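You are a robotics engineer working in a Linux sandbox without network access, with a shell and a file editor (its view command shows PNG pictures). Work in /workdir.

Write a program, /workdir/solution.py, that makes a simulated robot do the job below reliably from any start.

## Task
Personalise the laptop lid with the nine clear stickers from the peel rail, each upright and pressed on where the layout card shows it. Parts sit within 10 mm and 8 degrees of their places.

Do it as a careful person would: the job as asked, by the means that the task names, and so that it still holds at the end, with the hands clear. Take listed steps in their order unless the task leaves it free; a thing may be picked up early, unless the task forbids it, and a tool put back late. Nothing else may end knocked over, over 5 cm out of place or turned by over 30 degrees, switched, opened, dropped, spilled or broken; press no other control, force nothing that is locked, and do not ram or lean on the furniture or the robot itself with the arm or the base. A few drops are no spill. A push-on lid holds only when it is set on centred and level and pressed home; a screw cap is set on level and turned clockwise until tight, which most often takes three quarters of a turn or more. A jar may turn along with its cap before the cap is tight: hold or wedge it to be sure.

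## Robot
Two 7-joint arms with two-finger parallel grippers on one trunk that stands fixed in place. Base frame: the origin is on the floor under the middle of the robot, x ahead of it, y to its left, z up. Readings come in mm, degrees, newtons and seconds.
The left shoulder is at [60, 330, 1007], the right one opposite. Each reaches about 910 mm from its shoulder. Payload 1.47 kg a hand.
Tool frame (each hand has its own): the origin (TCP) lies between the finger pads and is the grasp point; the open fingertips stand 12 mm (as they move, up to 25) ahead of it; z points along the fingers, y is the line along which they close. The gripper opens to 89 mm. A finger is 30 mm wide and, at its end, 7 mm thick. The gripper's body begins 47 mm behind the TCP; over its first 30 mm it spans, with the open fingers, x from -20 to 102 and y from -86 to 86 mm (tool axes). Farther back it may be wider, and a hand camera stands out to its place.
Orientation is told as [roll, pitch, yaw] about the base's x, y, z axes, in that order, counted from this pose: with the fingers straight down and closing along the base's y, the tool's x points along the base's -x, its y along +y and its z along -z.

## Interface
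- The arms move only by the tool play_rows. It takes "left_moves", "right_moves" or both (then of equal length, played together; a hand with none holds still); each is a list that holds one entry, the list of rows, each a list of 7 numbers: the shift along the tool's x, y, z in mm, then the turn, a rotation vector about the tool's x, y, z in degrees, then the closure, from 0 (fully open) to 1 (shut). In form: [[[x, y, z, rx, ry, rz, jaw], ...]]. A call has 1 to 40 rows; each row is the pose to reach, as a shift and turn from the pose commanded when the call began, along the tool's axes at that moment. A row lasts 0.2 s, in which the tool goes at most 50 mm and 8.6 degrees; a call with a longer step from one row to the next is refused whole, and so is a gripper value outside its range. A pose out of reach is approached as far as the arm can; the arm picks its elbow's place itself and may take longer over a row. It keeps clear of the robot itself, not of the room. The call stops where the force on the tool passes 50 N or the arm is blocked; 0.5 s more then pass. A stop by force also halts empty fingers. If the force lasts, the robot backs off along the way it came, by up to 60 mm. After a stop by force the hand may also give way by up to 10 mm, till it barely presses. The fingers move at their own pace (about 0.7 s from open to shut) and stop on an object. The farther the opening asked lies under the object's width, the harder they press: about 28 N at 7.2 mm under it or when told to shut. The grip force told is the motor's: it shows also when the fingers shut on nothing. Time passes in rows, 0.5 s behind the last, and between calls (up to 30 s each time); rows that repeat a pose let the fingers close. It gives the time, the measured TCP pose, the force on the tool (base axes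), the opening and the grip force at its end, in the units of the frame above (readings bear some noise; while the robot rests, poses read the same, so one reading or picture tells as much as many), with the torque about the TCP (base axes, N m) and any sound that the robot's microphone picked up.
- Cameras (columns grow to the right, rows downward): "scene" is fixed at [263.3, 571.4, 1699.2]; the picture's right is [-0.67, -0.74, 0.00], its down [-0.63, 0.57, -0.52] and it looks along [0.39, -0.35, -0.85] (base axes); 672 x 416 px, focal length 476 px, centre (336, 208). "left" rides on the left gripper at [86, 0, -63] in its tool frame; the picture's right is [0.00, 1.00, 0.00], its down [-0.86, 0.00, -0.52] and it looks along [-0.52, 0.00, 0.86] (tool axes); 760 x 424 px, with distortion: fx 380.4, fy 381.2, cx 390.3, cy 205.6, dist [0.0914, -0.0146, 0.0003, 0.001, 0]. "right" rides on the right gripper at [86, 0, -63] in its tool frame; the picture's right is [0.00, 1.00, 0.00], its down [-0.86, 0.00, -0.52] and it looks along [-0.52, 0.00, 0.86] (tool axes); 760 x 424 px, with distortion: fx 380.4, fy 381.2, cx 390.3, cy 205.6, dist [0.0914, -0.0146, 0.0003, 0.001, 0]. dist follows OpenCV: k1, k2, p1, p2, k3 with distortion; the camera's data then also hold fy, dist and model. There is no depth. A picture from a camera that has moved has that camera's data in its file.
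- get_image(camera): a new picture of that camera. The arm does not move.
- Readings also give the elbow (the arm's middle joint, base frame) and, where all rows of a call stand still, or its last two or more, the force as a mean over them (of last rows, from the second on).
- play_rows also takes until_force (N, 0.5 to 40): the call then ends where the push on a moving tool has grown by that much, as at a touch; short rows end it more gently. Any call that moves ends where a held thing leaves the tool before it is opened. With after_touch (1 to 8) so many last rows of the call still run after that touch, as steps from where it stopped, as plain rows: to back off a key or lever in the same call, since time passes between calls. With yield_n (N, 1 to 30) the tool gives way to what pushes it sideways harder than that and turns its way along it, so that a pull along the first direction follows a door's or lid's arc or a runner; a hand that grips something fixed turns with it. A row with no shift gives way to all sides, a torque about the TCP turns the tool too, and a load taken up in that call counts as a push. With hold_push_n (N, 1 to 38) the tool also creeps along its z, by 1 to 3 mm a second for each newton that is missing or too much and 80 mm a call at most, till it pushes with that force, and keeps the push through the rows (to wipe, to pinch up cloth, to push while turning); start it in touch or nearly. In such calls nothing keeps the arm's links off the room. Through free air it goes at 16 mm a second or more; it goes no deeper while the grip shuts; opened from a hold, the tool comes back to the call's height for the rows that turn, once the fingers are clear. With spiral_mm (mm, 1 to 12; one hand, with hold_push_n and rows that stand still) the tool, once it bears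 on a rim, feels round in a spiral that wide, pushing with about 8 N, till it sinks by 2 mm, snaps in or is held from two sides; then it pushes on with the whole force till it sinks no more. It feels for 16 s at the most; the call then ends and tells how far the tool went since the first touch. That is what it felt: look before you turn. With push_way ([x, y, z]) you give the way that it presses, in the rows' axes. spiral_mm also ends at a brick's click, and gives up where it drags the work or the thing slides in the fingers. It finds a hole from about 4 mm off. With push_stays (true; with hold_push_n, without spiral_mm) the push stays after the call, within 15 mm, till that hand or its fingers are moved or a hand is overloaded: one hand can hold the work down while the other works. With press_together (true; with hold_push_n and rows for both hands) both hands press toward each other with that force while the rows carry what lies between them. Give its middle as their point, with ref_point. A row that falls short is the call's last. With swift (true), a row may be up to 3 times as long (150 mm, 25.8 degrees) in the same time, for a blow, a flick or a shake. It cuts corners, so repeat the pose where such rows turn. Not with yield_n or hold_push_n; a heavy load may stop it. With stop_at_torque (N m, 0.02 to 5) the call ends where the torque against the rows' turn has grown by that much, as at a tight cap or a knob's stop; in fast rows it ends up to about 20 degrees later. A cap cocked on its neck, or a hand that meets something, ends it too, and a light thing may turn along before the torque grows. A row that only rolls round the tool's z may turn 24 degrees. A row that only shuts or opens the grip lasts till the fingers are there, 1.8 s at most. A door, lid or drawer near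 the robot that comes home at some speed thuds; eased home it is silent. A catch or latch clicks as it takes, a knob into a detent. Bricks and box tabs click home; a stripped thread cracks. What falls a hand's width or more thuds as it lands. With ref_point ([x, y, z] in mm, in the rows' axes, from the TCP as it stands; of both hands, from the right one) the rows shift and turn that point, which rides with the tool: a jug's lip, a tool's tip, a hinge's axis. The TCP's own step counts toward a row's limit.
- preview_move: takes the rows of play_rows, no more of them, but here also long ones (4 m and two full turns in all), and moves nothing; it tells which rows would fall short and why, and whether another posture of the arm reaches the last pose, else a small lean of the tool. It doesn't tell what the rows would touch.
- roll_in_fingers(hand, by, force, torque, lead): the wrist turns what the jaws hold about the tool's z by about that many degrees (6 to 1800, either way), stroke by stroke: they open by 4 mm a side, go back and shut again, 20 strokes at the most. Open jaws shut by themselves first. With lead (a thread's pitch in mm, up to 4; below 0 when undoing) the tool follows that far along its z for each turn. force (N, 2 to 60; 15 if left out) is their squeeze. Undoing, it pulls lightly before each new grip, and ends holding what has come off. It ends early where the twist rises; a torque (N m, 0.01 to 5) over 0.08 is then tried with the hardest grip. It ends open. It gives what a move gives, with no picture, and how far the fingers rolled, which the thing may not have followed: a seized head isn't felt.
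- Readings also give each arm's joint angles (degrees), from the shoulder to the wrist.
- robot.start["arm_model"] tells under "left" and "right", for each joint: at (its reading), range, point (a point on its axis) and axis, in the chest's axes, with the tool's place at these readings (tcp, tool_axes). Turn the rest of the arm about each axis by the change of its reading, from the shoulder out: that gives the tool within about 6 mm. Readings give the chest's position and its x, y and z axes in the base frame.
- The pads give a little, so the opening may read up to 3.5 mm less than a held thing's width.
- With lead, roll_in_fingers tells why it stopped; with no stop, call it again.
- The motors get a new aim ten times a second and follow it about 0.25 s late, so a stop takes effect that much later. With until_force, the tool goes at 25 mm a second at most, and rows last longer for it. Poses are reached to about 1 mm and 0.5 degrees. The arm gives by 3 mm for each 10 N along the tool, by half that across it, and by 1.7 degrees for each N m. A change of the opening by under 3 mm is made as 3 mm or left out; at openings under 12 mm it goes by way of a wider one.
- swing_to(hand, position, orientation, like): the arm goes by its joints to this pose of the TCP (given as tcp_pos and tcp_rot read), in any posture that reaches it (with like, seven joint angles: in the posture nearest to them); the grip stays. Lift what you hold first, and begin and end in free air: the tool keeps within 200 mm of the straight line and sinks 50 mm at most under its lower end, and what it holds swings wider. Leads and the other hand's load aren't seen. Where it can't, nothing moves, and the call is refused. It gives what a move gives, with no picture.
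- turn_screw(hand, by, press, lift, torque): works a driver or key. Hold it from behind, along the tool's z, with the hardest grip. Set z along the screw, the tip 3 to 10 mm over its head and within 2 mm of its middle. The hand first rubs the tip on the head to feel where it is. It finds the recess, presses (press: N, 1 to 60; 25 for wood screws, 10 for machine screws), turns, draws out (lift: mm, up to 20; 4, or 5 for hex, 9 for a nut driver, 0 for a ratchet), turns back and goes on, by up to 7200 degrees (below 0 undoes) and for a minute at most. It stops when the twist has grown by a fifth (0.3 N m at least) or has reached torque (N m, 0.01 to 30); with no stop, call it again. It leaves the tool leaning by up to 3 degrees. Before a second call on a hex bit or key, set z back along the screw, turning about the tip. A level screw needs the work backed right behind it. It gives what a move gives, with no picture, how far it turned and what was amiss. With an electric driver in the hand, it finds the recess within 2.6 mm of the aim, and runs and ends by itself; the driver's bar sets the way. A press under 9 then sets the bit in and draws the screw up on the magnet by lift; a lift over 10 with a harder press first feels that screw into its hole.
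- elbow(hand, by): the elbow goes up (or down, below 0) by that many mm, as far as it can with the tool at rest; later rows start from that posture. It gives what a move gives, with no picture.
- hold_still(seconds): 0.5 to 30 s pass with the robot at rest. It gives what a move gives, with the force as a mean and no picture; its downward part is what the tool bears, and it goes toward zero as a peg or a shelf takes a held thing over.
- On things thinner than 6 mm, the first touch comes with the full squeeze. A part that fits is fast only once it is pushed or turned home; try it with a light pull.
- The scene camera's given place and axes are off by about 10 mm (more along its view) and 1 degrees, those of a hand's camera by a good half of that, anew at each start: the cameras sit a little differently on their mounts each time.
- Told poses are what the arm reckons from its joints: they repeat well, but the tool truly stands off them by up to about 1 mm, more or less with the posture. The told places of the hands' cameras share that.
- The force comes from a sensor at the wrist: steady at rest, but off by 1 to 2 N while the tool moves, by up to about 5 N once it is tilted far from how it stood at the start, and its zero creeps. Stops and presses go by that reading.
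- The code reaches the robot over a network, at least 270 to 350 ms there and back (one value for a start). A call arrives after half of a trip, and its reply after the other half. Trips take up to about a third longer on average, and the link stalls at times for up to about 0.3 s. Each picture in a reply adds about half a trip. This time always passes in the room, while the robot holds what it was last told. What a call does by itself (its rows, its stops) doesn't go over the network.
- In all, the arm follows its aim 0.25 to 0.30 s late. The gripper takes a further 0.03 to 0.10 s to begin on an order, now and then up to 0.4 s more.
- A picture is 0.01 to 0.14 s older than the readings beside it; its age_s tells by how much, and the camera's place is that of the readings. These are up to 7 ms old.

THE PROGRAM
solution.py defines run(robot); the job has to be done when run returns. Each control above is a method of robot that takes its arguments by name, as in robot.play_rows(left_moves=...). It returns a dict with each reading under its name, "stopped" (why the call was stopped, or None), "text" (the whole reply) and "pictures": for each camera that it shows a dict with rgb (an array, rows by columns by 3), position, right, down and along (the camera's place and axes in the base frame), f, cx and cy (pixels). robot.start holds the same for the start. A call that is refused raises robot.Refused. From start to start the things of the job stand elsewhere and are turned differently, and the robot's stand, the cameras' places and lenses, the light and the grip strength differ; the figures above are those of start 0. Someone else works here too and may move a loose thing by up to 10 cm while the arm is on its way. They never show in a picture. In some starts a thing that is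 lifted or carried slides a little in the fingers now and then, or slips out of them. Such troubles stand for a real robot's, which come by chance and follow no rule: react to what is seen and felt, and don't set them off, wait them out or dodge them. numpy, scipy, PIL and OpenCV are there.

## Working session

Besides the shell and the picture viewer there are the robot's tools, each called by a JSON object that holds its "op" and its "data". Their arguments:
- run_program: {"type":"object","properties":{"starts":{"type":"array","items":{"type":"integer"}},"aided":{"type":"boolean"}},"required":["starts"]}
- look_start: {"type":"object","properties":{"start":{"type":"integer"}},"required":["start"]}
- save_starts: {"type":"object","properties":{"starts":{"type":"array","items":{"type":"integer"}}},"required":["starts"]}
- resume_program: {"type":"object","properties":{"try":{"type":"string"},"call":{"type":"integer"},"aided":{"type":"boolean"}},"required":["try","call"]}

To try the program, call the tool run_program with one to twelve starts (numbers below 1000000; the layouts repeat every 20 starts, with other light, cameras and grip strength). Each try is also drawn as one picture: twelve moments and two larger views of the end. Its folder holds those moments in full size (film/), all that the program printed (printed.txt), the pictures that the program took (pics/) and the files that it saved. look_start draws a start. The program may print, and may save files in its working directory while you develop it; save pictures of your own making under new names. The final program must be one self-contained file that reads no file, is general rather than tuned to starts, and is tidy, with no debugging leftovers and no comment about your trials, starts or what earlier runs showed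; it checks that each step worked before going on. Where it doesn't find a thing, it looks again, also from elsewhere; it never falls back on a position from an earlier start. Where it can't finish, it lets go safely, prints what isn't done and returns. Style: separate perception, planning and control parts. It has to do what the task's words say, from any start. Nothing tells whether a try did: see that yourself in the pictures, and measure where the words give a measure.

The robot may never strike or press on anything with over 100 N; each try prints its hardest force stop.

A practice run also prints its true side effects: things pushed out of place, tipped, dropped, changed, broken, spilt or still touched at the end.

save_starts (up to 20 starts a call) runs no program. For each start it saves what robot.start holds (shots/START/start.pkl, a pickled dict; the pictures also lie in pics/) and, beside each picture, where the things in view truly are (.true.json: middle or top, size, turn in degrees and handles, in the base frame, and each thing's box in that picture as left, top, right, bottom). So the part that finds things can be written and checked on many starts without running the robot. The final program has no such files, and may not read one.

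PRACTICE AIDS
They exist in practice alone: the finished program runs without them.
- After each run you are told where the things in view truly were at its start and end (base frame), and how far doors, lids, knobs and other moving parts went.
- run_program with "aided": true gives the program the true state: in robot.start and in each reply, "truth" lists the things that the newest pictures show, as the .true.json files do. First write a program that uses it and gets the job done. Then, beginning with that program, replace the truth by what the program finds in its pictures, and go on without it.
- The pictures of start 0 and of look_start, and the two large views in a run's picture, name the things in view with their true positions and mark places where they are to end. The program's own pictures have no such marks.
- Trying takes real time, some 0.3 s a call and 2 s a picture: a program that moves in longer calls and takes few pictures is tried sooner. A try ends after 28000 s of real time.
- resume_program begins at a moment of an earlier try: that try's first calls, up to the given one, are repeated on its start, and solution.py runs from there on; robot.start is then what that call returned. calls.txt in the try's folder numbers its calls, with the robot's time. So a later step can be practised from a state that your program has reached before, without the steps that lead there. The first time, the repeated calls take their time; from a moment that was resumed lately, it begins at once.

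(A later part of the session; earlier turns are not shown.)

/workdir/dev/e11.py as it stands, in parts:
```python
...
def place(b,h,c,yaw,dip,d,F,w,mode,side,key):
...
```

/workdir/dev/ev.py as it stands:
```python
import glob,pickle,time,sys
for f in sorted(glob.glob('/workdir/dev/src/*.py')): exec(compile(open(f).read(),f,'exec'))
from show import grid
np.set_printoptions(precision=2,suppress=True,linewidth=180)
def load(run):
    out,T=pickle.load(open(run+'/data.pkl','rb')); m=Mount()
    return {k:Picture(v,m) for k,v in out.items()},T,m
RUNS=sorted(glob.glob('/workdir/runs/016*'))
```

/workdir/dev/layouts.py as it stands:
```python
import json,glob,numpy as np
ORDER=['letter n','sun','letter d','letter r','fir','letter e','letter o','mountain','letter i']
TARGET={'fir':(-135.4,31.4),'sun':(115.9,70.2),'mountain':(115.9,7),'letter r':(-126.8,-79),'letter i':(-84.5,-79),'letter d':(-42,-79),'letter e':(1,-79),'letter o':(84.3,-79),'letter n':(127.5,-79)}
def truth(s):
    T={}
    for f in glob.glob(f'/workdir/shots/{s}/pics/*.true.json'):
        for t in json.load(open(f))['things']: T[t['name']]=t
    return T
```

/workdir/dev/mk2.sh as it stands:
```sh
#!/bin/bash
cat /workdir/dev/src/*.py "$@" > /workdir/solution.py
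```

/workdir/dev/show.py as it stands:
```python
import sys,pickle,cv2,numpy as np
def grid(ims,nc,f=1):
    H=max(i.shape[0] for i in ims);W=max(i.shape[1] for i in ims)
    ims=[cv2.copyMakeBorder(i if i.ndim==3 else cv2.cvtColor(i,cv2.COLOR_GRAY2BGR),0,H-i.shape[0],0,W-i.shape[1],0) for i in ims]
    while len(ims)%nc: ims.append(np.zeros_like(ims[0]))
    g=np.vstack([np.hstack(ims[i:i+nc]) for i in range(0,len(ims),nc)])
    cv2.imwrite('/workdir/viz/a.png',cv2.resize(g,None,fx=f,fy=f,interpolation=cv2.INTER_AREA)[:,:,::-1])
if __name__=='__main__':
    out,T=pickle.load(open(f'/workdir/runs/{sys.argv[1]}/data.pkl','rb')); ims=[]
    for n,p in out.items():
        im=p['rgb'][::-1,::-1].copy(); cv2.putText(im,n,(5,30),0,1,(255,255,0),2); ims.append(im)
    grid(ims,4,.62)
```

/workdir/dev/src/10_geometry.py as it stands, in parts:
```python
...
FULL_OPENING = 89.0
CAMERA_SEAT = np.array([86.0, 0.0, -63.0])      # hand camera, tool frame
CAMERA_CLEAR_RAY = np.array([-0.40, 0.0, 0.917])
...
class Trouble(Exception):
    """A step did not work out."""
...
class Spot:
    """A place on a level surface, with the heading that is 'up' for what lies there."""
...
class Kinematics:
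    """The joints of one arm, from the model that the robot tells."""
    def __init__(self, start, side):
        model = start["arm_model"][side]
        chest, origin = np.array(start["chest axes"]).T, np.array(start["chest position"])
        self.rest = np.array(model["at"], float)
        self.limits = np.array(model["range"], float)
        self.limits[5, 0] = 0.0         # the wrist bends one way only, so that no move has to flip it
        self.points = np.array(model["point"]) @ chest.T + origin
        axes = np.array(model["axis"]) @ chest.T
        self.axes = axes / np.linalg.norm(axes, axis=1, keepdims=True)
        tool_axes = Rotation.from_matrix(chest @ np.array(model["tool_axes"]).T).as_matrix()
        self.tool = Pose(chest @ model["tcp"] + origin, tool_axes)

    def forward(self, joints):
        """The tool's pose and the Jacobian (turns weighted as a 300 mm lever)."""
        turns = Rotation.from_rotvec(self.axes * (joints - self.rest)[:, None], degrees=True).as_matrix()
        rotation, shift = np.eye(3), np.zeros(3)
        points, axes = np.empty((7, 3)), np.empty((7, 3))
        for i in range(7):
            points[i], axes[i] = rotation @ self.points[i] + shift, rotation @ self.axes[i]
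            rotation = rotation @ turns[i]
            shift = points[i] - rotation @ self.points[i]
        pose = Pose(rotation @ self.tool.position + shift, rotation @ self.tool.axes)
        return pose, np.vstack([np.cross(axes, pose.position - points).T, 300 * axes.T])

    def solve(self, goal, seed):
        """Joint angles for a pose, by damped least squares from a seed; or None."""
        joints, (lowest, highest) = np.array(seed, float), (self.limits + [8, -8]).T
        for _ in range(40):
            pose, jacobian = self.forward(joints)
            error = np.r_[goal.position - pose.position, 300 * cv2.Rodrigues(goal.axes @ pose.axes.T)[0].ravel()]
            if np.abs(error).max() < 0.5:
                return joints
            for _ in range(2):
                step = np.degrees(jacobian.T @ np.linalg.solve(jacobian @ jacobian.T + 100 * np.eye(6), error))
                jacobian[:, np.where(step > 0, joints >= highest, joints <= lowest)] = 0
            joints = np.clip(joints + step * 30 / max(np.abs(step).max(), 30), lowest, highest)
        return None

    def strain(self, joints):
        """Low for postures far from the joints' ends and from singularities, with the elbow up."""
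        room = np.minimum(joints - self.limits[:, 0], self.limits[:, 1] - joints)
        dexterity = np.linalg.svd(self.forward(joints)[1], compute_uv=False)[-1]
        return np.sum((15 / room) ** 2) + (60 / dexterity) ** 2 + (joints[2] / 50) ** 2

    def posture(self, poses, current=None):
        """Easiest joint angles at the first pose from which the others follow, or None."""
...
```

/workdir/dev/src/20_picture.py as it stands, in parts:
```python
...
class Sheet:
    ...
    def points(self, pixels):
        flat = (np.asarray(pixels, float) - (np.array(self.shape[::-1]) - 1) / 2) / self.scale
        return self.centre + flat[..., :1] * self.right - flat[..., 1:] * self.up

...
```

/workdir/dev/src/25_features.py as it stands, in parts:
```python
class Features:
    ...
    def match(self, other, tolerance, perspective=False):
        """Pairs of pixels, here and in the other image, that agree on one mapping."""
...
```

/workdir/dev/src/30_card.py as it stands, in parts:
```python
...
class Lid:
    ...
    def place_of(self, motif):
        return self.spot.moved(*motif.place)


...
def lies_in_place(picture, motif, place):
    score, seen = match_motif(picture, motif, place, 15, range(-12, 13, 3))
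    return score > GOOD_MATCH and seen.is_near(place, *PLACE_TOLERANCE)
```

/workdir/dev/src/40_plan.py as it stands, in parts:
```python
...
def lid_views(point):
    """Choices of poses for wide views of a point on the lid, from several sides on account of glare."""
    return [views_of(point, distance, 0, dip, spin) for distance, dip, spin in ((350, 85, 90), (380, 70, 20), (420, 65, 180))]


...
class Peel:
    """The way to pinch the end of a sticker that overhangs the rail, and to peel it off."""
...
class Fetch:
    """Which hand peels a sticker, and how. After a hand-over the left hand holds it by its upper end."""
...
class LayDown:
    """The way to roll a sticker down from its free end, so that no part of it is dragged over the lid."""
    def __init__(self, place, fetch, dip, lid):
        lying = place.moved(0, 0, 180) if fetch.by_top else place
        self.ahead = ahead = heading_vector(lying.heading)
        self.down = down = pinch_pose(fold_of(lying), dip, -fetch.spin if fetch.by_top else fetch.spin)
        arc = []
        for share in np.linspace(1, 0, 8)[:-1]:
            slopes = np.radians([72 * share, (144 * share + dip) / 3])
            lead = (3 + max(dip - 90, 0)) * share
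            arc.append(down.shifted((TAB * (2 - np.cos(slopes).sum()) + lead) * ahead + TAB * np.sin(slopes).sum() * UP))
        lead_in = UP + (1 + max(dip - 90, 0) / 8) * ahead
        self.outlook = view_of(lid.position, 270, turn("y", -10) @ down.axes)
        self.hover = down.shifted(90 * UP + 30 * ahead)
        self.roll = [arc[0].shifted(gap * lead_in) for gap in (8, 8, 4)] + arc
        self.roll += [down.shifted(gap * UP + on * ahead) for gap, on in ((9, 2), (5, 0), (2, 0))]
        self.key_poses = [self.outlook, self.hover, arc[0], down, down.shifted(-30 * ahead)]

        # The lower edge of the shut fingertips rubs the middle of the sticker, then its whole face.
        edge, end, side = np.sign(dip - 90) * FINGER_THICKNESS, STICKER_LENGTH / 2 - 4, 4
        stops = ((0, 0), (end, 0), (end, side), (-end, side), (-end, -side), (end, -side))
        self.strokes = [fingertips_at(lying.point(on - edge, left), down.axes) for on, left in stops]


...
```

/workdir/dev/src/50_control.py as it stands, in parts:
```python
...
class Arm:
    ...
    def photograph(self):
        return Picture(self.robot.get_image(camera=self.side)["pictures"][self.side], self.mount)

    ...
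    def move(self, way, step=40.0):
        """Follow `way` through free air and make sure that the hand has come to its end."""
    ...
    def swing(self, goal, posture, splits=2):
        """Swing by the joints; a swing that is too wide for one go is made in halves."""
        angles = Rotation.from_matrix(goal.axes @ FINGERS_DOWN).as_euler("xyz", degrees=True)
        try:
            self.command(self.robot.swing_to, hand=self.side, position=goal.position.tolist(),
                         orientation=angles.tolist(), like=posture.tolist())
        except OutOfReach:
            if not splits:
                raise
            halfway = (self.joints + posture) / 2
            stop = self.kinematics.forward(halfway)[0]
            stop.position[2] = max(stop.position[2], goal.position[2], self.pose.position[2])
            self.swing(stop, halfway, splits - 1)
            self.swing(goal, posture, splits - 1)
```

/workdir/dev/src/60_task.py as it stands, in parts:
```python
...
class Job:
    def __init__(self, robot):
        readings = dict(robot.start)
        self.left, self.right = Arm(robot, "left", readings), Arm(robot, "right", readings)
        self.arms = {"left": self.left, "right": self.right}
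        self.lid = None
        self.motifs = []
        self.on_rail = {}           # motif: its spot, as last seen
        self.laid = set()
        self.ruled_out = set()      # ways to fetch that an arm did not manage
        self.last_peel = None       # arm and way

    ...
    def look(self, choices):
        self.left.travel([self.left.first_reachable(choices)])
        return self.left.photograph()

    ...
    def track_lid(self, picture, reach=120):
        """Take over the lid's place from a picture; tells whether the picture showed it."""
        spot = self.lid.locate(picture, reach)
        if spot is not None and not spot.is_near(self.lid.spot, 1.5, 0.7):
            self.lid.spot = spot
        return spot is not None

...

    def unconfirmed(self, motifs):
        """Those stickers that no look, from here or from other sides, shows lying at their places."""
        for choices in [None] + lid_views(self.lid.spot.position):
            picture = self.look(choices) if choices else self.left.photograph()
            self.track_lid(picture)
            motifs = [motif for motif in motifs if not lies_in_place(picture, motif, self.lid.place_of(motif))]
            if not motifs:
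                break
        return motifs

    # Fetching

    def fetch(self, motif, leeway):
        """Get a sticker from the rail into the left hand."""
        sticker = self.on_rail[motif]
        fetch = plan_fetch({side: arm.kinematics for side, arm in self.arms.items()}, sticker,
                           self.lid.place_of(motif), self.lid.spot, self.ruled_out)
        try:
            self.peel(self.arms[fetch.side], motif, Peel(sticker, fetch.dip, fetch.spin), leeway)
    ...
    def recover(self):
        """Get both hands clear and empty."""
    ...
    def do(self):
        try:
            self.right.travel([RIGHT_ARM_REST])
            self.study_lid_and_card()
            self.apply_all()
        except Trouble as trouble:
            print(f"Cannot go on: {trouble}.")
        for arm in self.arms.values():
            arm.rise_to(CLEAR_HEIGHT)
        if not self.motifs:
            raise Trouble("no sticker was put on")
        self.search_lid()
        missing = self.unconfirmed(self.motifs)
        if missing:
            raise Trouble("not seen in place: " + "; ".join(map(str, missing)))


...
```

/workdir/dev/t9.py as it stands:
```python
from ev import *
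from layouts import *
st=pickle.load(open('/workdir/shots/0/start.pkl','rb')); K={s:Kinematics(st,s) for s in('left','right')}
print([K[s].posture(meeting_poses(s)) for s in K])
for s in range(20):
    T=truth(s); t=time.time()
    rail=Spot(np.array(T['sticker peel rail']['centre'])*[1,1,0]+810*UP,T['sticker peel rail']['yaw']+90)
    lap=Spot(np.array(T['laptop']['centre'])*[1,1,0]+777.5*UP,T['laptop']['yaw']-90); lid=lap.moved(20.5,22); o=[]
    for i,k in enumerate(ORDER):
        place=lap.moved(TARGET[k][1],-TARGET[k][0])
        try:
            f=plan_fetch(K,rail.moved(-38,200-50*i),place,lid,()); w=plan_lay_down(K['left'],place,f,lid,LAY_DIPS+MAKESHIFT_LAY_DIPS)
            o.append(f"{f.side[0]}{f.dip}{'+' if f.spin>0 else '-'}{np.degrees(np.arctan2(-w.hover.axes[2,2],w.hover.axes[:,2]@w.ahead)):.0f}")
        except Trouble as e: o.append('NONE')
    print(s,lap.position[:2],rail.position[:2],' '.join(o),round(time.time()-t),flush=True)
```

```bash
cd /workdir; grep -E '##|Setback|one:|Cannot' runs/022_start8/printed.txt | cut -c1-260
```

```text
##   felt [656.3 361.4 778.6] [656.3 361.4 778. ]
## read_card call 26 t 66.8 w 0.0 88.8 
##   lid [661.8 348.3 778. ] -0.1 mount [-1.3 -0.1 11.2  0.1 -0.5 -0.2] 9
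## survey_rail call 35 t 92.7 w 88.8 88.8 
##    mountain [ 481.3 -284.4  810.1] -0.1 [-0.7  1.6 -0.1]
##    letter i [ 481.6 -334.4  810.1] -0.1 [-0.4  1.6 -0.1]
##    letter r [481.8 -84.5 810.1] -0.1 [-1.2  1.5 -0.1]
##    letter d [481.3 -34.7 810.1] -0.1 [-1.7  1.3 -0.1]
##    sun [481.8  15.6 810.1] -0.1 [-1.2  1.6 -0.1]
##    fir [ 481.9 -134.5  810.1] -0.1 [-0.1  1.5 -0.1]
##    letter e [ 482.1 -184.8  810.1] -0.1 [ 0.1  1.2 -0.1]
##    letter o [ 482.  -234.3  810.1] -0.1 [-0.   1.7 -0.1]
##    letter n [481.6  65.6 810.1] -0.1 [-1.4  1.6 -0.1]
##   REFUSED call 37 swing_to left [ 73.  53.   5.  62. -70.  69.  16.] it found no way there; nothing moved
##   REFUSED call 39 swing_to left [ 73.  53.   5.  62. -70.  69.  16.] it found no way there; nothing moved
##   REFUSED call 41 swing_to left [ 73.  53.   5.  62. -70.  69.  16.] it found no way there; nothing moved
##   TROUBLE in peel a move of the left arm was refused (it found no way there; nothing moved)
## peel call 41 t 107.4 w 37.6 88.8 [letter i: off [ -84.  -755.5    0. ] tilt 0 z [810.0, 810.0]]
Setback with the sticker for -72 mm across and -97 mm up from the lid's print: a move of the left arm was refused (it found no way there; nothing moved).
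## survey_rail call 50 t 128.2 w 88.8 88.8 [letter i: off [ -84.  -755.5    0. ] tilt 0 z [810.0, 810.0]]
##    mountain [ 481.2 -284.4  810.3] -0.1 [-0.8  1.6 -0.1]
##    letter i [ 481.3 -334.5  810.3] -0.1 [-0.7  1.5 -0.1]
##    letter r [481.7 -84.8 810.3] -0.1 [-1.3  1.2 -0.1]
##    letter d [481.2 -34.7 810.3] -0.1 [-1.8  1.3 -0.1]
##    sun [481.6  15.5 810.3] -0.1 [-1.4  1.5 -0.1]
##    fir [ 481.6 -134.7  810.3] -0.1 [-0.4  1.3 -0.1]
##    letter e [ 481.9 -184.9  810.3] -0.1 [-0.1  1.1 -0.1]
##    letter o [ 481.7 -234.5  810.3] -0.1 [-0.3  1.5 -0.1]
##    letter n [481.4  65.5 810.3] -0.1 [-1.6  1.5 -0.1]
##   TROUBLE in peel the left hand did not reach its pose
## peel call 53 t 142.4 w 38.4 88.8 [letter i: off [ -84.  -755.5    0. ] tilt 0 z [810.0, 810.0]]
Setback with the sticker for -72 mm across and -97 mm up from the lid's print: the left hand did not reach its pose.
## survey_rail call 62 t 165.6 w 88.8 88.8 [letter i: off [ -84.  -755.5    0. ] tilt 0 z [810.0, 810.0]]
##    mountain [ 481.1 -284.6  810.4] -0.1 [-0.9  1.4 -0.1]
##    letter i [ 481.3 -334.3  810.4] -0.1 [-0.7  1.7 -0.1]
##    letter r [481.6 -84.8 810.4] -0.1 [-1.4  1.2 -0.1]
##    letter d [481.6 -34.7 810.4] -0.1 [-1.4  1.3 -0.1]
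##    sun [482.   15.5 810.4] -0.1 [-1.   1.5 -0.1]
##    fir [ 481.6 -134.7  810.4] -0.1 [-0.4  1.3 -0.1]
##    letter e [ 481.9 -184.9  810.4] -0.1 [-0.1  1.1 -0.1]
##    letter o [ 481.8 -234.5  810.4] -0.1 [-0.2  1.5 -0.1]
##    letter n [481.8  65.5 810.4] -0.1 [-1.2  1.5 -0.1]
##   REFUSED call 64 swing_to left [  71.   53.   10.   61.  -73.   70. -163.] it found no way there; nothing moved
##   REFUSED call 66 swing_to left [  71.   53.   10.   61.  -73.   70. -163.] it found no way there; nothing moved
##   REFUSED call 68 swing_to left [  71.   53.   10.   61.  -73.   70. -163.] it found no way there; nothing moved
##   TROUBLE in peel a move of the left arm was refused (it found no way there; nothing moved)
## peel call 68 t 178.0 w 38.0 88.8 [letter i: off [ -84.  -755.5    0. ] tilt 0 z [810.0, 810.0]]
Setback with the sticker for -72 mm across and -97 mm up from the lid's print: a move of the left arm was refused (it found no way there; nothing moved).
## survey_rail call 77 t 197.5 w 88.8 88.8 [letter i: off [ -84.  -755.5    0. ] tilt 0 z [810.0, 810.0]]
##    mountain [ 481.3 -284.6  809.9] -0.1 [-0.7  1.4 -0.1]
##    letter i [ 481.6 -334.6  809.9] -0.1 [-0.4  1.4 -0.1]
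##    letter r [482.1 -84.6 809.9] -0.1 [-0.9  1.4 -0.1]
##    letter d [481.7 -34.5 809.9] -0.1 [-1.3  1.5 -0.1]
##    sun [482.2  15.9 809.9] -0.1 [-0.8  1.9 -0.1]
##    fir [ 482.1 -134.6  809.9] -0.1 [ 0.1  1.4 -0.1]
##    letter e [ 482.2 -184.8  809.9] -0.1 [ 0.2  1.2 -0.1]
##    letter o [ 482.2 -234.4  809.9] -0.1 [ 0.2  1.6 -0.1]
##    letter n [482.   65.9 809.9] -0.1 [-1.   1.9 -0.1]
##   REFUSED call 79 swing_to left [104.  80. -85.  56.  40.  62. 148.] it found no way there; nothing moved
##   REFUSED call 81 swing_to left [104.  80. -85.  56.  40.  62. 148.] it found no way there; nothing moved
##   REFUSED call 83 swing_to left [104.  80. -85.  56.  40.  62. 148.] it found no way there; nothing moved
##   TROUBLE in peel a move of the left arm was refused (it found no way there; nothing moved)
## peel call 83 t 214.1 w 38.0 88.8 [letter i: off [ -84.  -755.5    0. ] tilt 0 z [810.0, 810.0]]
Setback with the sticker for -72 mm across and -97 mm up from the lid's print: a move of the left arm was refused (it found no way there; nothing moved).
## survey_rail call 92 t 236.8 w 88.4 88.8 [letter i: off [ -84.  -755.5    0. ] tilt 0 z [810.0, 810.0]]
##    mountain [ 481.1 -284.6  810.3] -0.1 [-0.9  1.4 -0.1]
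##    letter i [ 481.1 -334.2  810.3] -0.1 [-0.9  1.8 -0.1]
##    letter r [481.6 -84.7 810.3] -0.1 [-1.4  1.3 -0.1]
##    letter d [481.4 -34.6 810.3] -0.1 [-1.6  1.4 -0.1]
##    sun [481.8  15.7 810.3] -0.1 [-1.2  1.7 -0.1]
##    fir [ 481.6 -134.6  810.3] -0.1 [-0.4  1.4 -0.1]
##    letter e [ 481.9 -184.9  810.3] -0.1 [-0.1  1.1 -0.1]
##    letter o [ 481.7 -234.4  810.3] -0.1 [-0.3  1.6 -0.1]
##    letter n [481.6  65.6 810.3] -0.1 [-1.4  1.6 -0.1]
##   see peel letter i 0.98 [ 0.4 -0.   0. ]
## peel call 100 t 262.2 w 88.4 0.4 [letter i: off [ -93.  -754.5    0. ] tilt 43 z [899.0, 935.0]]
## hand_over call 108 t 282.7 w 0.4 38.0 [letter i: off [-136.  -417.5 -177. ] tilt 90 z [999.0, 1042.0]]
##   Fetch(side='right', dip=42, spin=90)
##   see lay letter i 0.97 [-1.2  0.8  3. ]
## lay call 117 t 298.8 w 0.4 38.0 [letter i: off [-9.   0.5  0. ] tilt 10 z [777.0, 798.0]]
## release call 122 t 309.0 w 0.0 38.0 [letter i: off [0.  0.5 0. ] tilt 0 z [777.0, 778.0]]
## rub_down call 128 t 327.3 w 0.0 38.0 [letter i: off [0.  0.5 0. ] tilt 0 z [777.0, 778.0]]
##   see lies_in_place letter i 0.99 [-0.9  0.1  0. ]
##   REFUSED call 132 swing_to left [ 71.  41.   5.  80. -73.  65.  23.] it found no way there; nothing moved
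##   REFUSED call 134 swing_to left [ 71.  41.   5.  80. -73.  65.  23.] it found no way there; nothing moved
##   REFUSED call 136 swing_to left [ 71.  41.   5.  80. -73.  65.  23.] it found no way there; nothing moved
##   TROUBLE in peel a move of the left arm was refused (it found no way there; nothing moved)
## peel call 136 t 335.9 w 38.0 38.0 [mountain: off [-170.  -505.1    0. ] tilt 0 z [810.0, 810.0]]
Setback with the sticker for +128 mm across and -12 mm up from the lid's print: a move of the left arm was refused (it found no way there; nothing moved).
## survey_rail call 145 t 356.0 w 88.8 38.0 [mountain: off [-170.  -505.1    0. ] tilt 0 z [810.0, 810.0]]
##    mountain [ 481.3 -284.4  810.4] 0.1 [-0.7  1.6  0.1]
##    letter r [481.7 -84.8 810.4] 0.1 [-1.3  1.2  0.1]
##    letter d [481.5 -34.5 810.4] 0.1 [-1.5  1.5  0.1]
##    sun [481.9  15.6 810.4] 0.1 [-1.1  1.6  0.1]
##    fir [ 481.6 -135.   810.4] 0.1 [-0.4  1.   0.1]
##    letter e [ 482.  -184.9  810.4] 0.1 [0.  1.1 0.1]
##    letter o [ 481.6 -234.4  810.4] 0.1 [-0.4  1.6  0.1]
##    letter n [481.6  65.7 810.4] 0.1 [-1.4  1.7  0.1]
##   TROUBLE in peel the left hand did not reach its pose
## peel call 150 t 372.1 w 38.0 38.0 [mountain: off [-170.  -505.1    0. ] tilt 0 z [810.0, 810.0]]
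Setback with the sticker for +128 mm across and -12 mm up from the lid's print: the left hand did not reach its pose.
## survey_rail call 160 t 395.2 w 88.4 38.0 [mountain: off [-170.  -505.1    0. ] tilt 0 z [810.0, 810.0]]
##    mountain [ 481.5 -284.7  809.9] 0.1 [-0.5  1.3  0.1]
##    letter r [482.3 -84.9 809.9] 0.1 [-0.7  1.1  0.1]
##    letter d [482.  -34.4 809.9] 0.1 [-1.   1.6  0.1]
##    sun [482.1  15.6 809.9] 0.1 [-0.9  1.6  0.1]
##    fir [ 482.1 -134.9  809.9] 0.1 [0.1 1.1 0.1]
##    letter e [ 482.2 -185.1  809.9] 0.1 [0.2 0.9 0.1]
##    letter o [ 482.  -234.7  809.9] 0.1 [0.  1.3 0.1]
##    letter n [481.8  65.7 809.9] 0.1 [-1.2  1.7  0.1]
##   REFUSED call 162 swing_to left [  68.   42.   10.   80.  -76.   67. -156.] it found no way there; nothing moved
##   REFUSED call 164 swing_to left [  68.   42.   10.   80.  -76.   67. -156.] it found no way there; nothing moved
##   REFUSED call 166 swing_to left [  68.   42.   10.   80.  -76.   67. -156.] it found no way there; nothing moved
##   TROUBLE in peel a move of the left arm was refused (it found no way there; nothing moved)
## peel call 166 t 405.8 w 38.4 38.0 [mountain: off [-170.  -505.1    0. ] tilt 0 z [810.0, 810.0]]
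Setback with the sticker for +128 mm across and -12 mm up from the lid's print: a move of the left arm was refused (it found no way there; nothing moved).
## survey_rail call 175 t 423.4 w 88.8 38.0 [mountain: off [-170.  -505.1    0. ] tilt 0 z [810.0, 810.0]]
##    mountain [ 481.4 -284.3  810.3] 0.0 [-0.6  1.7  0. ]
##    letter r [481.9 -84.7 810.3] 0.0 [-1.1  1.3  0. ]
##    letter d [481.6 -34.5 810.3] 0.0 [-1.4  1.5  0. ]
##    sun [481.7  15.5 810.3] 0.0 [-1.3  1.5  0. ]
##    fir [ 481.8 -134.7  810.3] 0.0 [-0.2  1.3  0. ]
##    letter e [ 482.  -184.8  810.3] 0.0 [0.  1.2 0. ]
##    letter o [ 481.7 -234.4  810.3] 0.0 [-0.3  1.6  0. ]
##    letter n [481.4  65.4 810.3] 0.0 [-1.6  1.4  0. ]
##   TROUBLE in peel the left hand did not reach its pose
## peel call 180 t 436.4 w 37.6 38.0 [mountain: off [-170.  -505.1    0. ] tilt 0 z [810.0, 810.0]]
Setback with the sticker for +128 mm across and -12 mm up from the lid's print: the left hand did not reach its pose.
## survey_rail call 190 t 454.4 w 88.8 38.0 [mountain: off [-170.  -505.1    0. ] tilt 0 z [810.0, 810.0]]
##    mountain [ 481.4 -285.   809.8] 0.1 [-0.6  1.   0.1]
##    letter r [482.2 -84.9 809.8] 0.1 [-0.8  1.1  0.1]
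##    letter d [481.9 -34.5 809.8] 0.1 [-1.1  1.5  0.1]
##    sun [482.1  15.6 809.8] 0.1 [-0.9  1.6  0.1]
##    fir [ 482.1 -134.9  809.8] 0.1 [0.1 1.1 0.1]
##    letter e [ 482.1 -185.2  809.8] 0.1 [0.1 0.8 0.1]
##    letter o [ 482.1 -234.9  809.8] 0.1 [0.1 1.1 0.1]
##    letter n [481.7  65.7 809.8] 0.1 [-1.3  1.7  0.1]
##   see peel mountain 0.99 [-0.1 -0.2  0. ]
## peel call 197 t 480.5 w 88.8 0.4 [mountain: off [-181.  -503.1   -1. ] tilt 31 z [907.0, 934.0]]
## hand_over call 205 t 502.8 w 0.4 38.0 [mountain: off [-221.  -217.1 -180. ] tilt 90 z [998.0, 1040.0]]
##   Fetch(side='right', dip=30, spin=90)
##   see lay mountain 0.9 [-1.1  1.1  3. ]
## lay call 213 t 517.9 w 0.4 38.0 [mountain: off [-10.    2.9   0. ] tilt 15 z [777.0, 800.0]]
## release call 219 t 529.2 w 0.0 38.0 [mountain: off [-1.   2.9  0. ] tilt 0 z [777.0, 778.0]]
## rub_down call 225 t 547.6 w 0.0 38.0 [mountain: off [-1.   2.9  0. ] tilt 0 z [777.0, 778.0]]
##   see lies_in_place mountain 0.99 [0.2 2.1 0. ]
##   REFUSED call 229 swing_to left [ 67.  32.   7.  94. -76.  62.  28.] it found no way there; nothing moved
##   REFUSED call 231 swing_to left [ 67.  32.   7.  94. -76.  62.  28.] it found no way there; nothing moved
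##   REFUSED call 233 swing_to left [ 67.  32.   7.  94. -76.  62.  28.] it found no way there; nothing moved
##   TROUBLE in peel a move of the left arm was refused (it found no way there; nothing moved)
## peel call 233 t 555.7 w 38.0 38.0 [letter o: off [ -84.  -486.7    0. ] tilt 0 z [810.0, 810.0]]
Setback with the sticker for +95 mm across and -96 mm up from the lid's print: a move of the left arm was refused (it found no way there; nothing moved).
## survey_rail call 242 t 580.8 w 88.8 38.0 [letter o: off [ -84.  -486.7    0. ] tilt 0 z [810.0, 810.0]]
##    letter r [481.6 -84.9 810.3] 0.0 [-1.4  1.1  0. ]
##    letter d [481.4 -34.7 810.3] 0.0 [-1.6  1.3  0. ]
##    sun [481.8  15.7 810.3] 0.0 [-1.2  1.7  0. ]
##    fir [ 481.8 -134.6  810.3] 0.0 [-0.2  1.4  0. ]
##    letter e [ 482.1 -184.7  810.3] 0.0 [0.1 1.3 0. ]
##    letter o [ 481.7 -234.2  810.3] 0.0 [-0.3  1.8  0. ]
##    letter n [481.7  65.5 810.3] 0.0 [-1.3  1.5  0. ]
##   see peel letter o 0.98 [ 0.4 -0.   0. ]
## peel call 249 t 601.0 w 0.4 38.0 [letter o: off [ -95.  -486.7    0. ] tilt 43 z [898.0, 933.0]]
##   Fetch(side='left', dip=42, spin=90)
##   see lay letter o 0.9 [ 0.4 -1.6  0. ]
## lay call 256 t 613.5 w 0.4 38.0 [letter o: off [8.  0.3 0. ] tilt 1 z [777.0, 796.0]]
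## release call 261 t 623.9 w 0.0 38.0 [letter o: off [0.  0.3 0. ] tilt 0 z [777.0, 778.0]]
## rub_down call 266 t 636.7 w 0.0 38.0 [letter o: off [0.  0.3 0. ] tilt 0 z [777.0, 778.0]]
##   see lies_in_place letter o 0.87 [ 0.9 -1.1  0. ]
##   see peel letter e 0.98 [ 0.4 -0.   0. ]
## peel call 276 t 652.5 w 0.4 38.0 [letter e: off [ -94. -521.   -1.] tilt 31 z [907.0, 934.0]]
##   Fetch(side='left', dip=30, spin=90)
##   see lay letter e 0.88 [ 0.2  0.1 -6. ]
## lay call 283 t 664.1 w 0.4 38.0 [letter e: off [9. 0. 0.] tilt 7 z [777.0, 798.0]]
## release call 288 t 674.5 w 0.0 38.0 [letter e: off [1. 1. 0.] tilt 0 z [777.0, 778.0]]
## rub_down call 293 t 687.3 w 0.0 38.0 [letter e: off [1. 1. 0.] tilt 0 z [777.0, 778.0]]
##   see lies_in_place letter e 0.91 [ 0.6 -0.1  0. ]
##   see peel fir 0.98 [ 0.5 -0.1  0. ]
## peel call 303 t 703.8 w 0.4 38.0 [fir: off [-204.4 -606.4    0. ] tilt 31 z [905.0, 932.0]]
##   Fetch(side='left', dip=30, spin=90)
##   lid hover_over 1075 None
##   see lay fir 0.84 [ 1.1 -1.4  3. ]
## lay call 311 t 717.1 w 0.4 38.0 [fir: off [7.6 0.6 0. ] tilt 0 z [777.0, 795.0]]
## release call 316 t 727.5 w 0.0 38.0 [fir: off [-1.4  0.6  0. ] tilt 0 z [777.0, 778.0]]
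## rub_down call 321 t 740.5 w 0.0 38.0 [fir: off [-1.4  0.6  0. ] tilt 0 z [777.0, 778.0]]
##   lid unconfirmed 984 None
##   see lies_in_place fir 0.97 [-0.9  0.5  0. ]
##   see peel letter r 0.98 [0.8 0.1 0. ]
## peel call 330 t 755.4 w 0.4 38.0 [letter r: off [ -96.  -547.8    1. ] tilt 31 z [907.0, 934.0]]
##   Fetch(side='left', dip=30, spin=90)
##   see lay letter r 0.89 [ 0.   0.2 -3. ]
## lay call 337 t 767.1 w 0.4 38.0 [letter r: off [8.  0.2 0. ] tilt 6 z [777.0, 797.0]]
## release call 342 t 777.5 w 0.0 38.0 [letter r: off [0.  0.2 0. ] tilt 0 z [777.0, 778.0]]
## rub_down call 347 t 790.2 w 0.0 38.0 [letter r: off [0.  0.2 0. ] tilt 0 z [777.0, 778.0]]
##   see lies_in_place letter r 0.98 [ 0. -0.  0.]
##   see peel letter d 0.98 [0.8 0.  0. ]
## peel call 356 t 805.3 w 0.4 38.0 [letter d: off [ -95. -414.    0.] tilt 31 z [906.0, 934.0]]
##   Fetch(side='left', dip=30, spin=90)
##   see lay letter d 0.89 [-0.6 -0.4 -3. ]
## lay call 363 t 816.9 w 0.4 38.0 [letter d: off [7. 0. 0.] tilt 2 z [778.0, 796.0]]
## release call 368 t 827.4 w 0.0 38.0 [letter d: off [0. 1. 0.] tilt 0 z [777.0, 778.0]]
## rub_down call 373 t 840.1 w 0.0 38.0 [letter d: off [0. 1. 0.] tilt 0 z [777.0, 778.0]]
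##   see lies_in_place letter d 0.95 [-0.3  0.1  0. ]
##   see peel sun 0.96 [ 0.3 -0.2  0. ]
## peel call 383 t 856.4 w 0.4 38.0 [sun: off [-244.2 -206.1    0. ] tilt 31 z [907.0, 934.0]]
##   Fetch(side='left', dip=30, spin=90)
##   TROUBLE in lay the left hand did not reach its pose
## lay call 388 t 865.4 w 0.4 38.0 [sun: off [22.8 -0.1  0. ] tilt 95 z [815.0, 867.0]]
Setback with the sticker for +127 mm across and +53 mm up from the lid's print: the left hand did not reach its pose.
##   REFUSED call 390 swing_to left [ 50.  -5.   3. 142. -93.  44.  39.] it found no way there; nothing moved
##   REFUSED call 391 swing_to left [ 29.  32.   3.  81. -47.  70. -21.] it found no way there; nothing moved
##   REFUSED call 392 swing_to left [ 19.  51.   3.  51. -24.  83. -51.] it found no way there; nothing moved
##   TROUBLE in put_back a move of the left arm was refused (it found no way there; nothing moved)
## put_back call 392 t 867.4 w 0.4 38.0 [sun: off [22.8 -0.1  0. ] tilt 94 z [829.0, 881.0]]
Cannot go on: a move of the left arm was refused (it found no way there; nothing moved).
## search_lid call 395 t 872.0 w 0.4 38.0 [sun: off [-72.2  72.9   0. ] tilt 86 z [971.0, 1023.0]]
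##   see lies_in_place mountain -0.0 [ 17.8  11.6 -12. ]
##   see lies_in_place letter i 1.0 [-1.1  0.3  0. ]
##   see lies_in_place letter r 1.0 [-0.6 -0.1  0. ]
##   see lies_in_place letter d 0.99 [-1.3 -0.3  0. ]
##   see lies_in_place sun 0.0 [ 17.8  11.6 -12. ]
##   see lies_in_place fir 0.99 [-1.4 -0.1  0. ]
##   see lies_in_place letter e 0.79 [ 0.3 -0.3  0. ]
##   see lies_in_place letter o 0.98 [-0.6 -1.2  0. ]
##   see lies_in_place letter n -0.0 [ 17.8  11.6 -12. ]
##   see lies_in_place mountain -0.0 [ 17.8  11.6 -12. ]
##   see lies_in_place sun 0.0 [ 17.8  11.6 -12. ]
##   see lies_in_place letter e 0.85 [ 0.2 -0.3  0. ]
##   see lies_in_place letter n -0.0 [ 17.8  11.6 -12. ]
##   see lies_in_place mountain 1.0 [-0.5  2.7  0. ]
##   see lies_in_place sun 0.08 [-14.9   2.4  -3. ]
##   see lies_in_place letter n -0.0 [ 17.8  11.6 -12. ]
##   see lies_in_place sun 0.03 [-14.2 -15.8   3. ]
##   see lies_in_place letter n -0.0 [-5. 12. -3.]
Not done: not seen in place: the sticker for +127 mm across and +53 mm up from the lid's print; the sticker for +139 mm across and -96 mm up from the lid's print.
## END [fir: off [-1.4  0.6  0. ] tilt 0 z [777.0, 778.0]]
## END [sun: off [-97.2 128.9  90. ] tilt 91 z [1040.0, 1104.0]]
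## END [mountain: off [-1.   2.9  0. ] tilt 0 z [777.0, 778.0]]
## END [letter r: off [0.  0.2 0. ] tilt 0 z [777.0, 778.0]]
## END [letter i: off [0.  0.5 0. ] tilt 0 z [777.0, 778.0]]
## END [letter d: off [0. 1. 0.] tilt 0 z [777.0, 778.0]]
## END [letter e: off [1. 0. 0.] tilt 0 z [777.0, 778.0]]
## END [letter o: off [0.  0.3 0. ] tilt 0 z [777.0, 778.0]]
## END [letter n: off [ -84.  -143.5    0. ] tilt 0 z [810.0, 810.0]]
```

```bash
cd /workdir; cat > dev/sum.sh <<'E'
#!/bin/bash
# compact summary of runs
for r in "$@"; do echo "== $r"; grep -E 'STOP|REFUSED|TROUBLE|CRASH|Setback|one:|Cannot|##   lid [a-z]|felt|Error|  File' $r/printed.txt | cut -c1-230
grep '##   see' $r/printed.txt | python3 -c "
import sys,re,collections
d=collections.defaultdict(list)
for l in sys.stdin:
    m=re.match(r'##   see (\w+) (.*?) (-?[\d.]+) \[(.*)\]',l); v=[float(x) for x in m[4].split()]
    d[m[1]].append(f'{m[2][-3:].strip()[-3:] if not m[2].startswith(\"letter\") else m[2][-1]}:{float(m[3]):.2f}({v[0]:.0f},{v[1]:.0f})')
for k in ('peel','lay'): print(k,*d[k])
print('low',*[x for x in d['lies_in_place'] if float(x.split(':')[1][:4])<.85])"
grep '## END' $r/printed.txt | sed -E 's/## END \[(letter )?//; s/: off//; s/tilt 0 z \[77[67].0, 77[89].0\]\]//' | tr -s ' ' | tr '\n' ' '; echo; done
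E
chmod +x dev/sum.sh; dev/sum.sh runs/022_start1 runs/022_start9; cd dev; cat > t14.py <<'E'
from ev import *
st=pickle.load(open('/workdir/shots/0/start.pkl','rb')); L=Kinematics(st,'left')
lid=Spot(np.array([661.8,348.3,778]),0); 
for name,p in (('sun8',(715,219)),('fir8',(676,470)),('N1',(616,157)),('fir1',(726,420)),('mt1',(702,169))):
  for dip in (95,92):
    w=LayDown(Spot(np.r_[p,778.],0),Fetch('left',30,90),dip,lid); j=L.posture(w.key_poses); o=[]
    if j is None: print(name,dip,None); continue
    for q in w.key_poses+[w.roll[0]]:
        j2=L.solve(q,j); o.append(None if j2 is None else (round(j2[3]),round(L.strain(j2),1))); j=j2 if j2 is not None else j
    print(name,dip,o)
E
python3 t14.py
```

```text
== runs/022_start1
##   felt [717.4 300.  779.1] [717.4 300.  778.3]
##   REFUSED call 253 swing_to right [   5.   -5.  -11.  141.   81.   90. -137.] it found no way there; nothing moved
Not done: not seen in place: the sticker for +140 mm across and -99 mm up from the lid's print.
peel i:0.99(-0,-0) ain:0.99(-1,-0) o:0.98(-0,0) e:0.99(-0,0) fir:0.99(-0,0) r:0.98(0,-0) d:0.98(0,-0) sun:0.95(-1,0) n:0.98(-0,-0)
lay i:0.97(0,2) ain:0.90(0,-2) o:0.89(1,-0) e:0.85(1,1) fir:0.83(2,-2) r:0.87(1,-0) d:0.88(2,2) sun:0.91(0,-0) n:0.90(2,-2)
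low e:0.83(3,-0) ain:0.56(3,10) sun:0.25(2,14) n:0.00(18,12) ain:0.55(4,10) sun:0.26(1,14) n:0.00(18,12) n:0.60(15,1) n:0.34(-8,-1)
fir [ 1.6 -0.4 0. ]  sun [2.8 1.9 0. ]  mountain [1. 0.9 0. ]  r [ 2. -0.8 1. ]  i [2. 2.5 0. ]  d [2. 2. 0.]  e [3. 0. 0.]  o [1. 1.3 0. ]  n [ 2. -1.5 0. ]  
== runs/022_start9
##   felt [594.6 259.1 778.7] [594.6 259.1 777.9]
##   REFUSED call 53 swing_to left [  9.   3.  -4. 115.  -0.  56.  96.] it found no way there; nothing moved
##   REFUSED call 77 swing_to left [ 67.  49.   7.  68. -77.  55.  14.] it found no way there; nothing moved
##   REFUSED call 79 swing_to left [ 67.  49.   7.  68. -77.  55.  14.] it found no way there; nothing moved
##   REFUSED call 81 swing_to left [ 67.  49.   7.  68. -77.  55.  14.] it found no way there; nothing moved
##   TROUBLE in peel a move of the left arm was refused (it found no way there; nothing moved)
Setback with the sticker for +122 mm across and -10 mm up from the lid's print: a move of the left arm was refused (it found no way there; nothing moved).
##   REFUSED call 98 swing_to left [  3.  -8.   3. 133.  -2.  41.  98.] it found no way there; nothing moved
##   lid unconfirmed 984 None
Done: all 9 stickers are pressed on where the card shows them.
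peel i:0.99(1,-1) ain:0.99(-0,-0) o:0.98(-0,-0) e:0.98(-1,-0) fir:0.99(-1,-0) r:0.98(-1,-0) d:0.98(-1,-0) sun:0.96(-1,-0) n:0.97(-2,-0)
lay i:0.94(-2,0) ain:0.88(-1,-1) o:0.95(0,-0) e:0.97(-1,-0) fir:0.96(-1,-0) r:0.97(-1,1) d:0.95(-0,-0) sun:0.88(-1,-1) n:0.94(-1,-1)
low i:0.56(-9,-1) r:0.58(-0,-9) ain:0.68(-3,3) fir:-0.00(18,12) r:0.58(-0,-9) ain:0.68(-3,3) fir:-0.00(18,12)
fir [ 0.4 0.6 -1. ]  sun [-1.2 -0.6 -1. ]  mountain [-3. 1.7 -1. ]  r [ 1.4 2. -1. ]  i [ 0.9 1.3 -1. ]  d [ 0.5 2.8 -1. ]  e [-0. 1.8 0. ]  o [-0.9 3. -1. ]  n [ 0.5 1.2 -1. ]  
sun8 95 [(95, np.float64(0.5)), (28, np.float64(51.9)), (39, np.float64(5.3)), (65, np.float64(1.0)), (78, np.float64(0.7)), None]
sun8 92 [(102, np.float64(0.5)), (48, np.float64(2.4)), (54, np.float64(1.6)), (72, np.float64(0.8)), (83, np.float64(0.6)), (46, np.float64(2.7))]
fir8 95 [(95, np.float64(0.5)), (59, np.float64(1.2)), (63, np.float64(1.1)), (79, np.float64(0.7)), (89, np.float64(0.6)), (55, np.float64(1.5))]
fir8 92 [(102, np.float64(0.5)), (67, np.float64(0.9)), (71, np.float64(0.8)), (84, np.float64(0.6)), (94, np.float64(0.6)), (66, np.float64(1.0))]
N1 95 [(95, np.float64(0.5)), (81, np.float64(0.6)), (84, np.float64(0.6)), (96, np.float64(0.5)), (104, np.float64(0.5)), (79, np.float64(0.7))]
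N1 92 [(102, np.float64(0.5)), (86, np.float64(0.6)), (90, np.float64(0.6)), (100, np.float64(0.5)), (108, np.float64(0.5)), (86, np.float64(0.6))]
fir1 95 None
fir1 92 [(102, np.float64(0.5)), (40, np.float64(4.5)), (49, np.float64(2.2)), (68, np.float64(0.9)), (81, np.float64(0.7)), (37, np.float64(6.2))]
mt1 95 [(95, np.float64(0.5)), (35, np.float64(8.8)), (43, np.float64(3.6)), (66, np.float64(1.0)), (79, np.float64(0.7)), None]
mt1 92 [(102, np.float64(0.5)), (50, np.float64(2.0)), (56, np.float64(1.4)), (73, np.float64(0.8)), (84, np.float64(0.6)), (49, np.float64(2.2))]
```

```bash
cd /workdir/dev; python3 - <<'E'
from show import *
import glob
f=sorted(glob.glob('/workdir/runs/022_start1/pics/*_left.png'))[-6:]
grid([cv2.imread(x)[:,:,::-1] for x in f],3,.6)
E
```

```text
(no output)
```

View /workdir/viz/a.png

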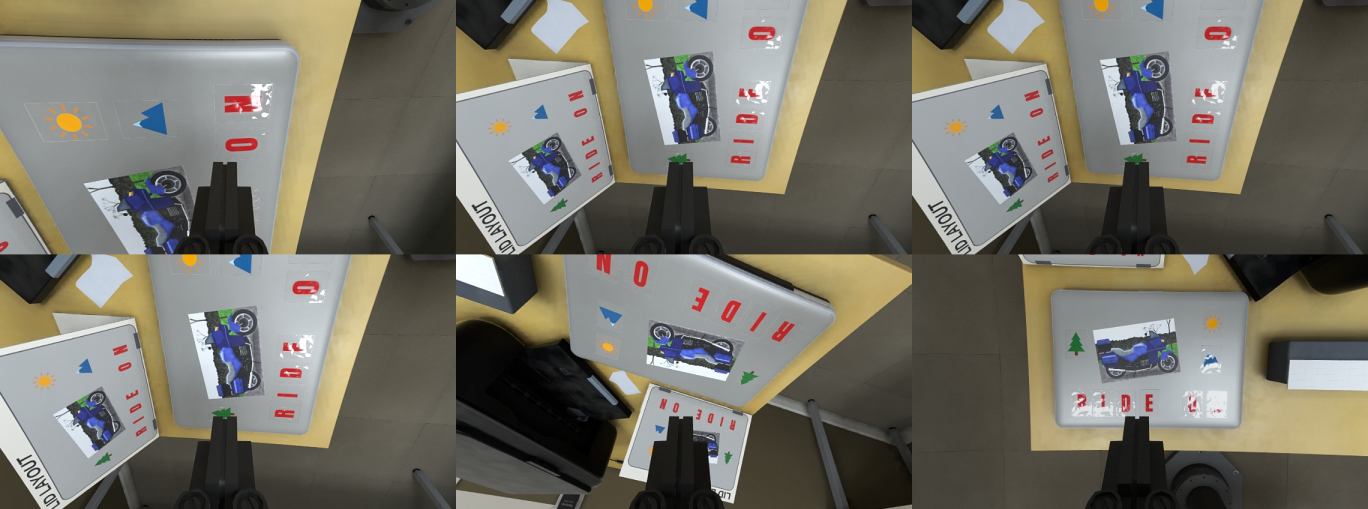

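```bash
cd /workdir/dev; cat > ed.py <<'E'
def edit(p,*pairs):
    p='/workdir/dev/src/'+p; s=open(p).read()
    for a,b in pairs:
        assert s.count(a)==1,(p,a,s.count(a))
        s=s.replace(a,b)
    open(p,'w').write(s)
def between(p,a,b=None):
    s=open('/workdir/dev/src/'+p).read(); i=s.index(a); return s[i:s.index(b,i)] if b else s[i:]
E
python3 - <<'E'
from ed import *
edit('10_geometry.py',
("        self.limits[5, 0] = 0.0         # the wrist bends one way only, so that no move has to flip it\n",
 "        self.limits[3, 0] = 28.0        # the elbow is never stretched out\n        self.limits[5, 0] = 0.0         # the wrist bends one way only, so that no move has to flip it\n"),
("        axes = np.array(model[\"axis\"]) @ chest.T\n","        self.other_shoulder = self.points[1] * [1, -1, 1]\n        axes = np.array(model[\"axis\"]) @ chest.T\n"),
('"""The tool\'s pose and the Jacobian (turns weighted as a 300 mm lever)."""','"""The tool\'s pose, the Jacobian (turns weighted as a 300 mm lever) and the wrist\'s place."""'),
("300 * axes.T])","300 * axes.T]), points[5]"),
("pose, jacobian = self.forward(joints)","pose, jacobian, wrist = self.forward(joints)"),
("                return joints\n","                return joints if np.linalg.norm(wrist - self.other_shoulder) > SHOULDER_CLEARANCE else None\n"),
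("CAMERA_SEAT =","SHOULDER_CLEARANCE = 270.0                      # of a wrist from the other arm's shoulder\nCAMERA_SEAT ="),
)
edit('40_plan.py',("[self.outlook, self.hover, arc[0], down,","[self.outlook, self.hover, self.roll[0], down,"))
edit('50_control.py',("            if not splits:\n                raise\n","            if not splits:\n                return self.move([goal])\n"))
edit('60_task.py',
(between('60_task.py','    def unconfirmed','    # Fetching'),'''    def unconfirmed(self, motifs):
        """Those stickers that no look, from here or from other sides, shows lying at their places."""
        missing = list(motifs)

        def tick_off(picture):
            self.track_lid(picture)
            missing[:] = [motif for motif in missing if not lies_in_place(picture, motif, self.lid.place_of(motif))]

        tick_off(self.left.photograph())
        for motif in motifs:
            for choices in lid_views(self.lid.place_of(motif).position):
                if motif in missing:
                    tick_off(self.look(choices))
        return missing

'''),
("""                self.on_rail = {}
                self.recover()""","""                if motif not in self.on_rail or not isinstance(trouble, OutOfReach):
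                    self.on_rail = {}
                self.recover()"""),
("""        missing = self.unconfirmed(self.motifs)
        if missing:
            raise Trouble("not seen in place: " + "; ".join(map(str, missing)))""",
"""        laid = [motif for motif in self.motifs if motif in self.laid]
        faults = ([f"{motif} was not put on" for motif in self.motifs if motif not in laid]
                  + [f"{motif} is not seen at its place" for motif in self.unconfirmed(laid)])
        if faults:
            raise Trouble("; ".join(faults))"""),
("        if not self.motifs:\n","        if not self.laid:\n"))
edit('40_plan.py',("((350, 85, 90), (380, 70, 20), (420, 65, 180))","((400, 70, 180), (300, 70, 20), (300, 80, 90))"))
E
cat > t15.py <<'E'
from ev import *
import ev
st=pickle.load(open('/workdir/shots/0/start.pkl','rb')); L=Kinematics(st,'left'); ev.SHOULDER_CLEARANCE=0
for n,p,h,dip,res in (('O8',(482,-236),0,30,'refused'),('O8',(482,-236),0,42,'ok'),('E8',(482,-186),0,30,'ok'),('M8',(482,-286),0,42,'no'),('M9',(518,-353),-10,30,'refused'),('M9',(518,-353),-10,42,'ok'),('O9',(527,-304),-10,30,'ok'),('I5',(513,-293),-15,30,'ok'),('I8',(482,-336),0,45,'ok?')):
    w=Peel(Spot(np.r_[p,810.],h),dip,90); j=L.posture(w.key_poses); o=[]
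    for q in w.key_poses:
        j=L.solve(q,j); o.append(round(np.linalg.norm(L.forward(j)[2]-L.other_shoulder)))
    print(n,dip,res,o)
E
python3 t15.py; grep Fetch ../runs/022_start9/printed.txt
```

```text
O8 30 refused [236, 252, 258]
O8 42 ok [278, 283, 293]
E8 30 ok [273, 284, 293]
M8 42 no [247, 254, 263]
M9 30 refused [230, 258, 252]
M9 42 ok [263, 277, 277]
O9 30 ok [265, 287, 286]
I5 30 ok [282, 297, 300]
I8 45 ok? [228, 235, 243]
##   Fetch(side='right', dip=30, spin=90)
##   Fetch(side='left', dip=42, spin=90)
##   Fetch(side='left', dip=30, spin=90)
##   Fetch(side='left', dip=30, spin=90)
##   Fetch(side='left', dip=30, spin=90)
##   Fetch(side='left', dip=30, spin=90)
##   Fetch(side='left', dip=30, spin=90)
##   Fetch(side='left', dip=30, spin=90)
##   Fetch(side='left', dip=30, spin=90)
```

```bash
cd /workdir/dev; sed -i 's/SHOULDER_CLEARANCE = 270.0/SHOULDER_CLEARANCE = 262.0/' src/10_geometry.py; python3 t9.py; ./mk2.sh spy.py
```

```text
[array([   2.06,    5.2 ,  -10.46,  141.54,   86.27,   99.56, -146.67]), array([   5.04,   -4.77,  -11.46,  141.28,   81.26,   90.06, -136.84])]
0 [645. 335.] [ 628. -111.] l30+95 l30+92 l30+95 l30+95 l30+95 l30+95 l30+95 l30+95 l30+95 3
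1 [695. 285.] [ 693. -179.] l30+95 r30+100 l30+95 l30+95 l30+92 l30+95 l30+95 r30+95 r30+95 11
2 [645. 235.] [ 611. -207.] l30+95 r30+95 l30+95 l30+95 l30+95 l30+95 l30+95 r30+95 r30+95 9
3 [695. 335.] [ 638. -166.] l30+95 r30+100 l30+95 l30+95 r30+95 l30+95 l30+95 l30+95 l30+95 13
4 [645. 185.] [ 574. -244.] l30+95 r30+95 l30+95 l30+95 l30+95 l30+95 l42+95 r30+95 r30+95 10
5 [645. 335.] [ 601. -110.] l30+95 l30+92 l30+95 l30+95 l30+95 l30+95 l30+95 l30+95 l30+95 3
6 [695. 285.] [ 631. -185.] l30+95 r30+100 l30+95 l30+95 l30+92 l30+95 r30+95 r30+95 r30+95 12
7 [695. 335.] [ 639. -130.] l30+95 r30+100 l30+95 l30+95 r30+95 l30+95 l30+95 l30+95 r30+95 12
8 [645. 335.] [ 520. -136.] l30+95 l30+92 l30+95 l30+95 l30+95 l30+95 l42+95 r30+95 r42+95 4
9 [596. 273.] [ 581. -212.] l30+95 l30+95 l30+95 l30+95 l30+95 l30+95 l30+95 l42+95 r30+95 3
10 [695. 285.] [ 648. -166.] l30+95 r30+100 l30+95 l30+95 l30+92 l30+95 l30+95 l30+92 r30+95 9
11 [645. 335.] [ 573. -146.] l30+95 l30+92 l30+95 l30+95 l30+95 l30+95 l42+95 l42+95 r30+95 4
12 [645. 285.] [ 616. -150.] l30+95 l30-92 l30+95 l30+95 l30+95 l30+95 l30+95 l30+95 l30+95 5
13 [695. 335.] [ 625. -164.] l30+95 r30+100 l30+95 l30+95 r30+95 l30+95 l30+95 l30+95 r30+95 13
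14 [695. 285.] [ 653. -177.] l30+95 r30+100 l30+95 l30+95 l30+92 l30+95 r30+95 r30+95 r30+95 12
15 [695. 335.] [ 625. -155.] l30+95 r30+100 l30+95 l30+95 r30+95 l30+95 l30+95 l30+95 r30+95 9
16 [695. 235.] [ 664. -229.] l30+95 r30+105 l30+95 l30+95 l30+92 l30+95 l30+95 r30+95 r30+95 8
17 [645. 335.] [ 565. -144.] l30+95 l30+92 l30+95 l30+95 l30+95 l30+95 l30+95 l42+95 r30+95 3
18 [695. 285.] [ 618. -213.] l30+95 r30+100 l30+95 l30+95 l30+92 l30+95 l30+95 l42+92 r30+95 7
19 [695. 335.] [ 613. -117.] l30+95 r30+100 l30+95 l30+95 r30+95 l30+95 l30+95 l30+95 l30+95 12
```

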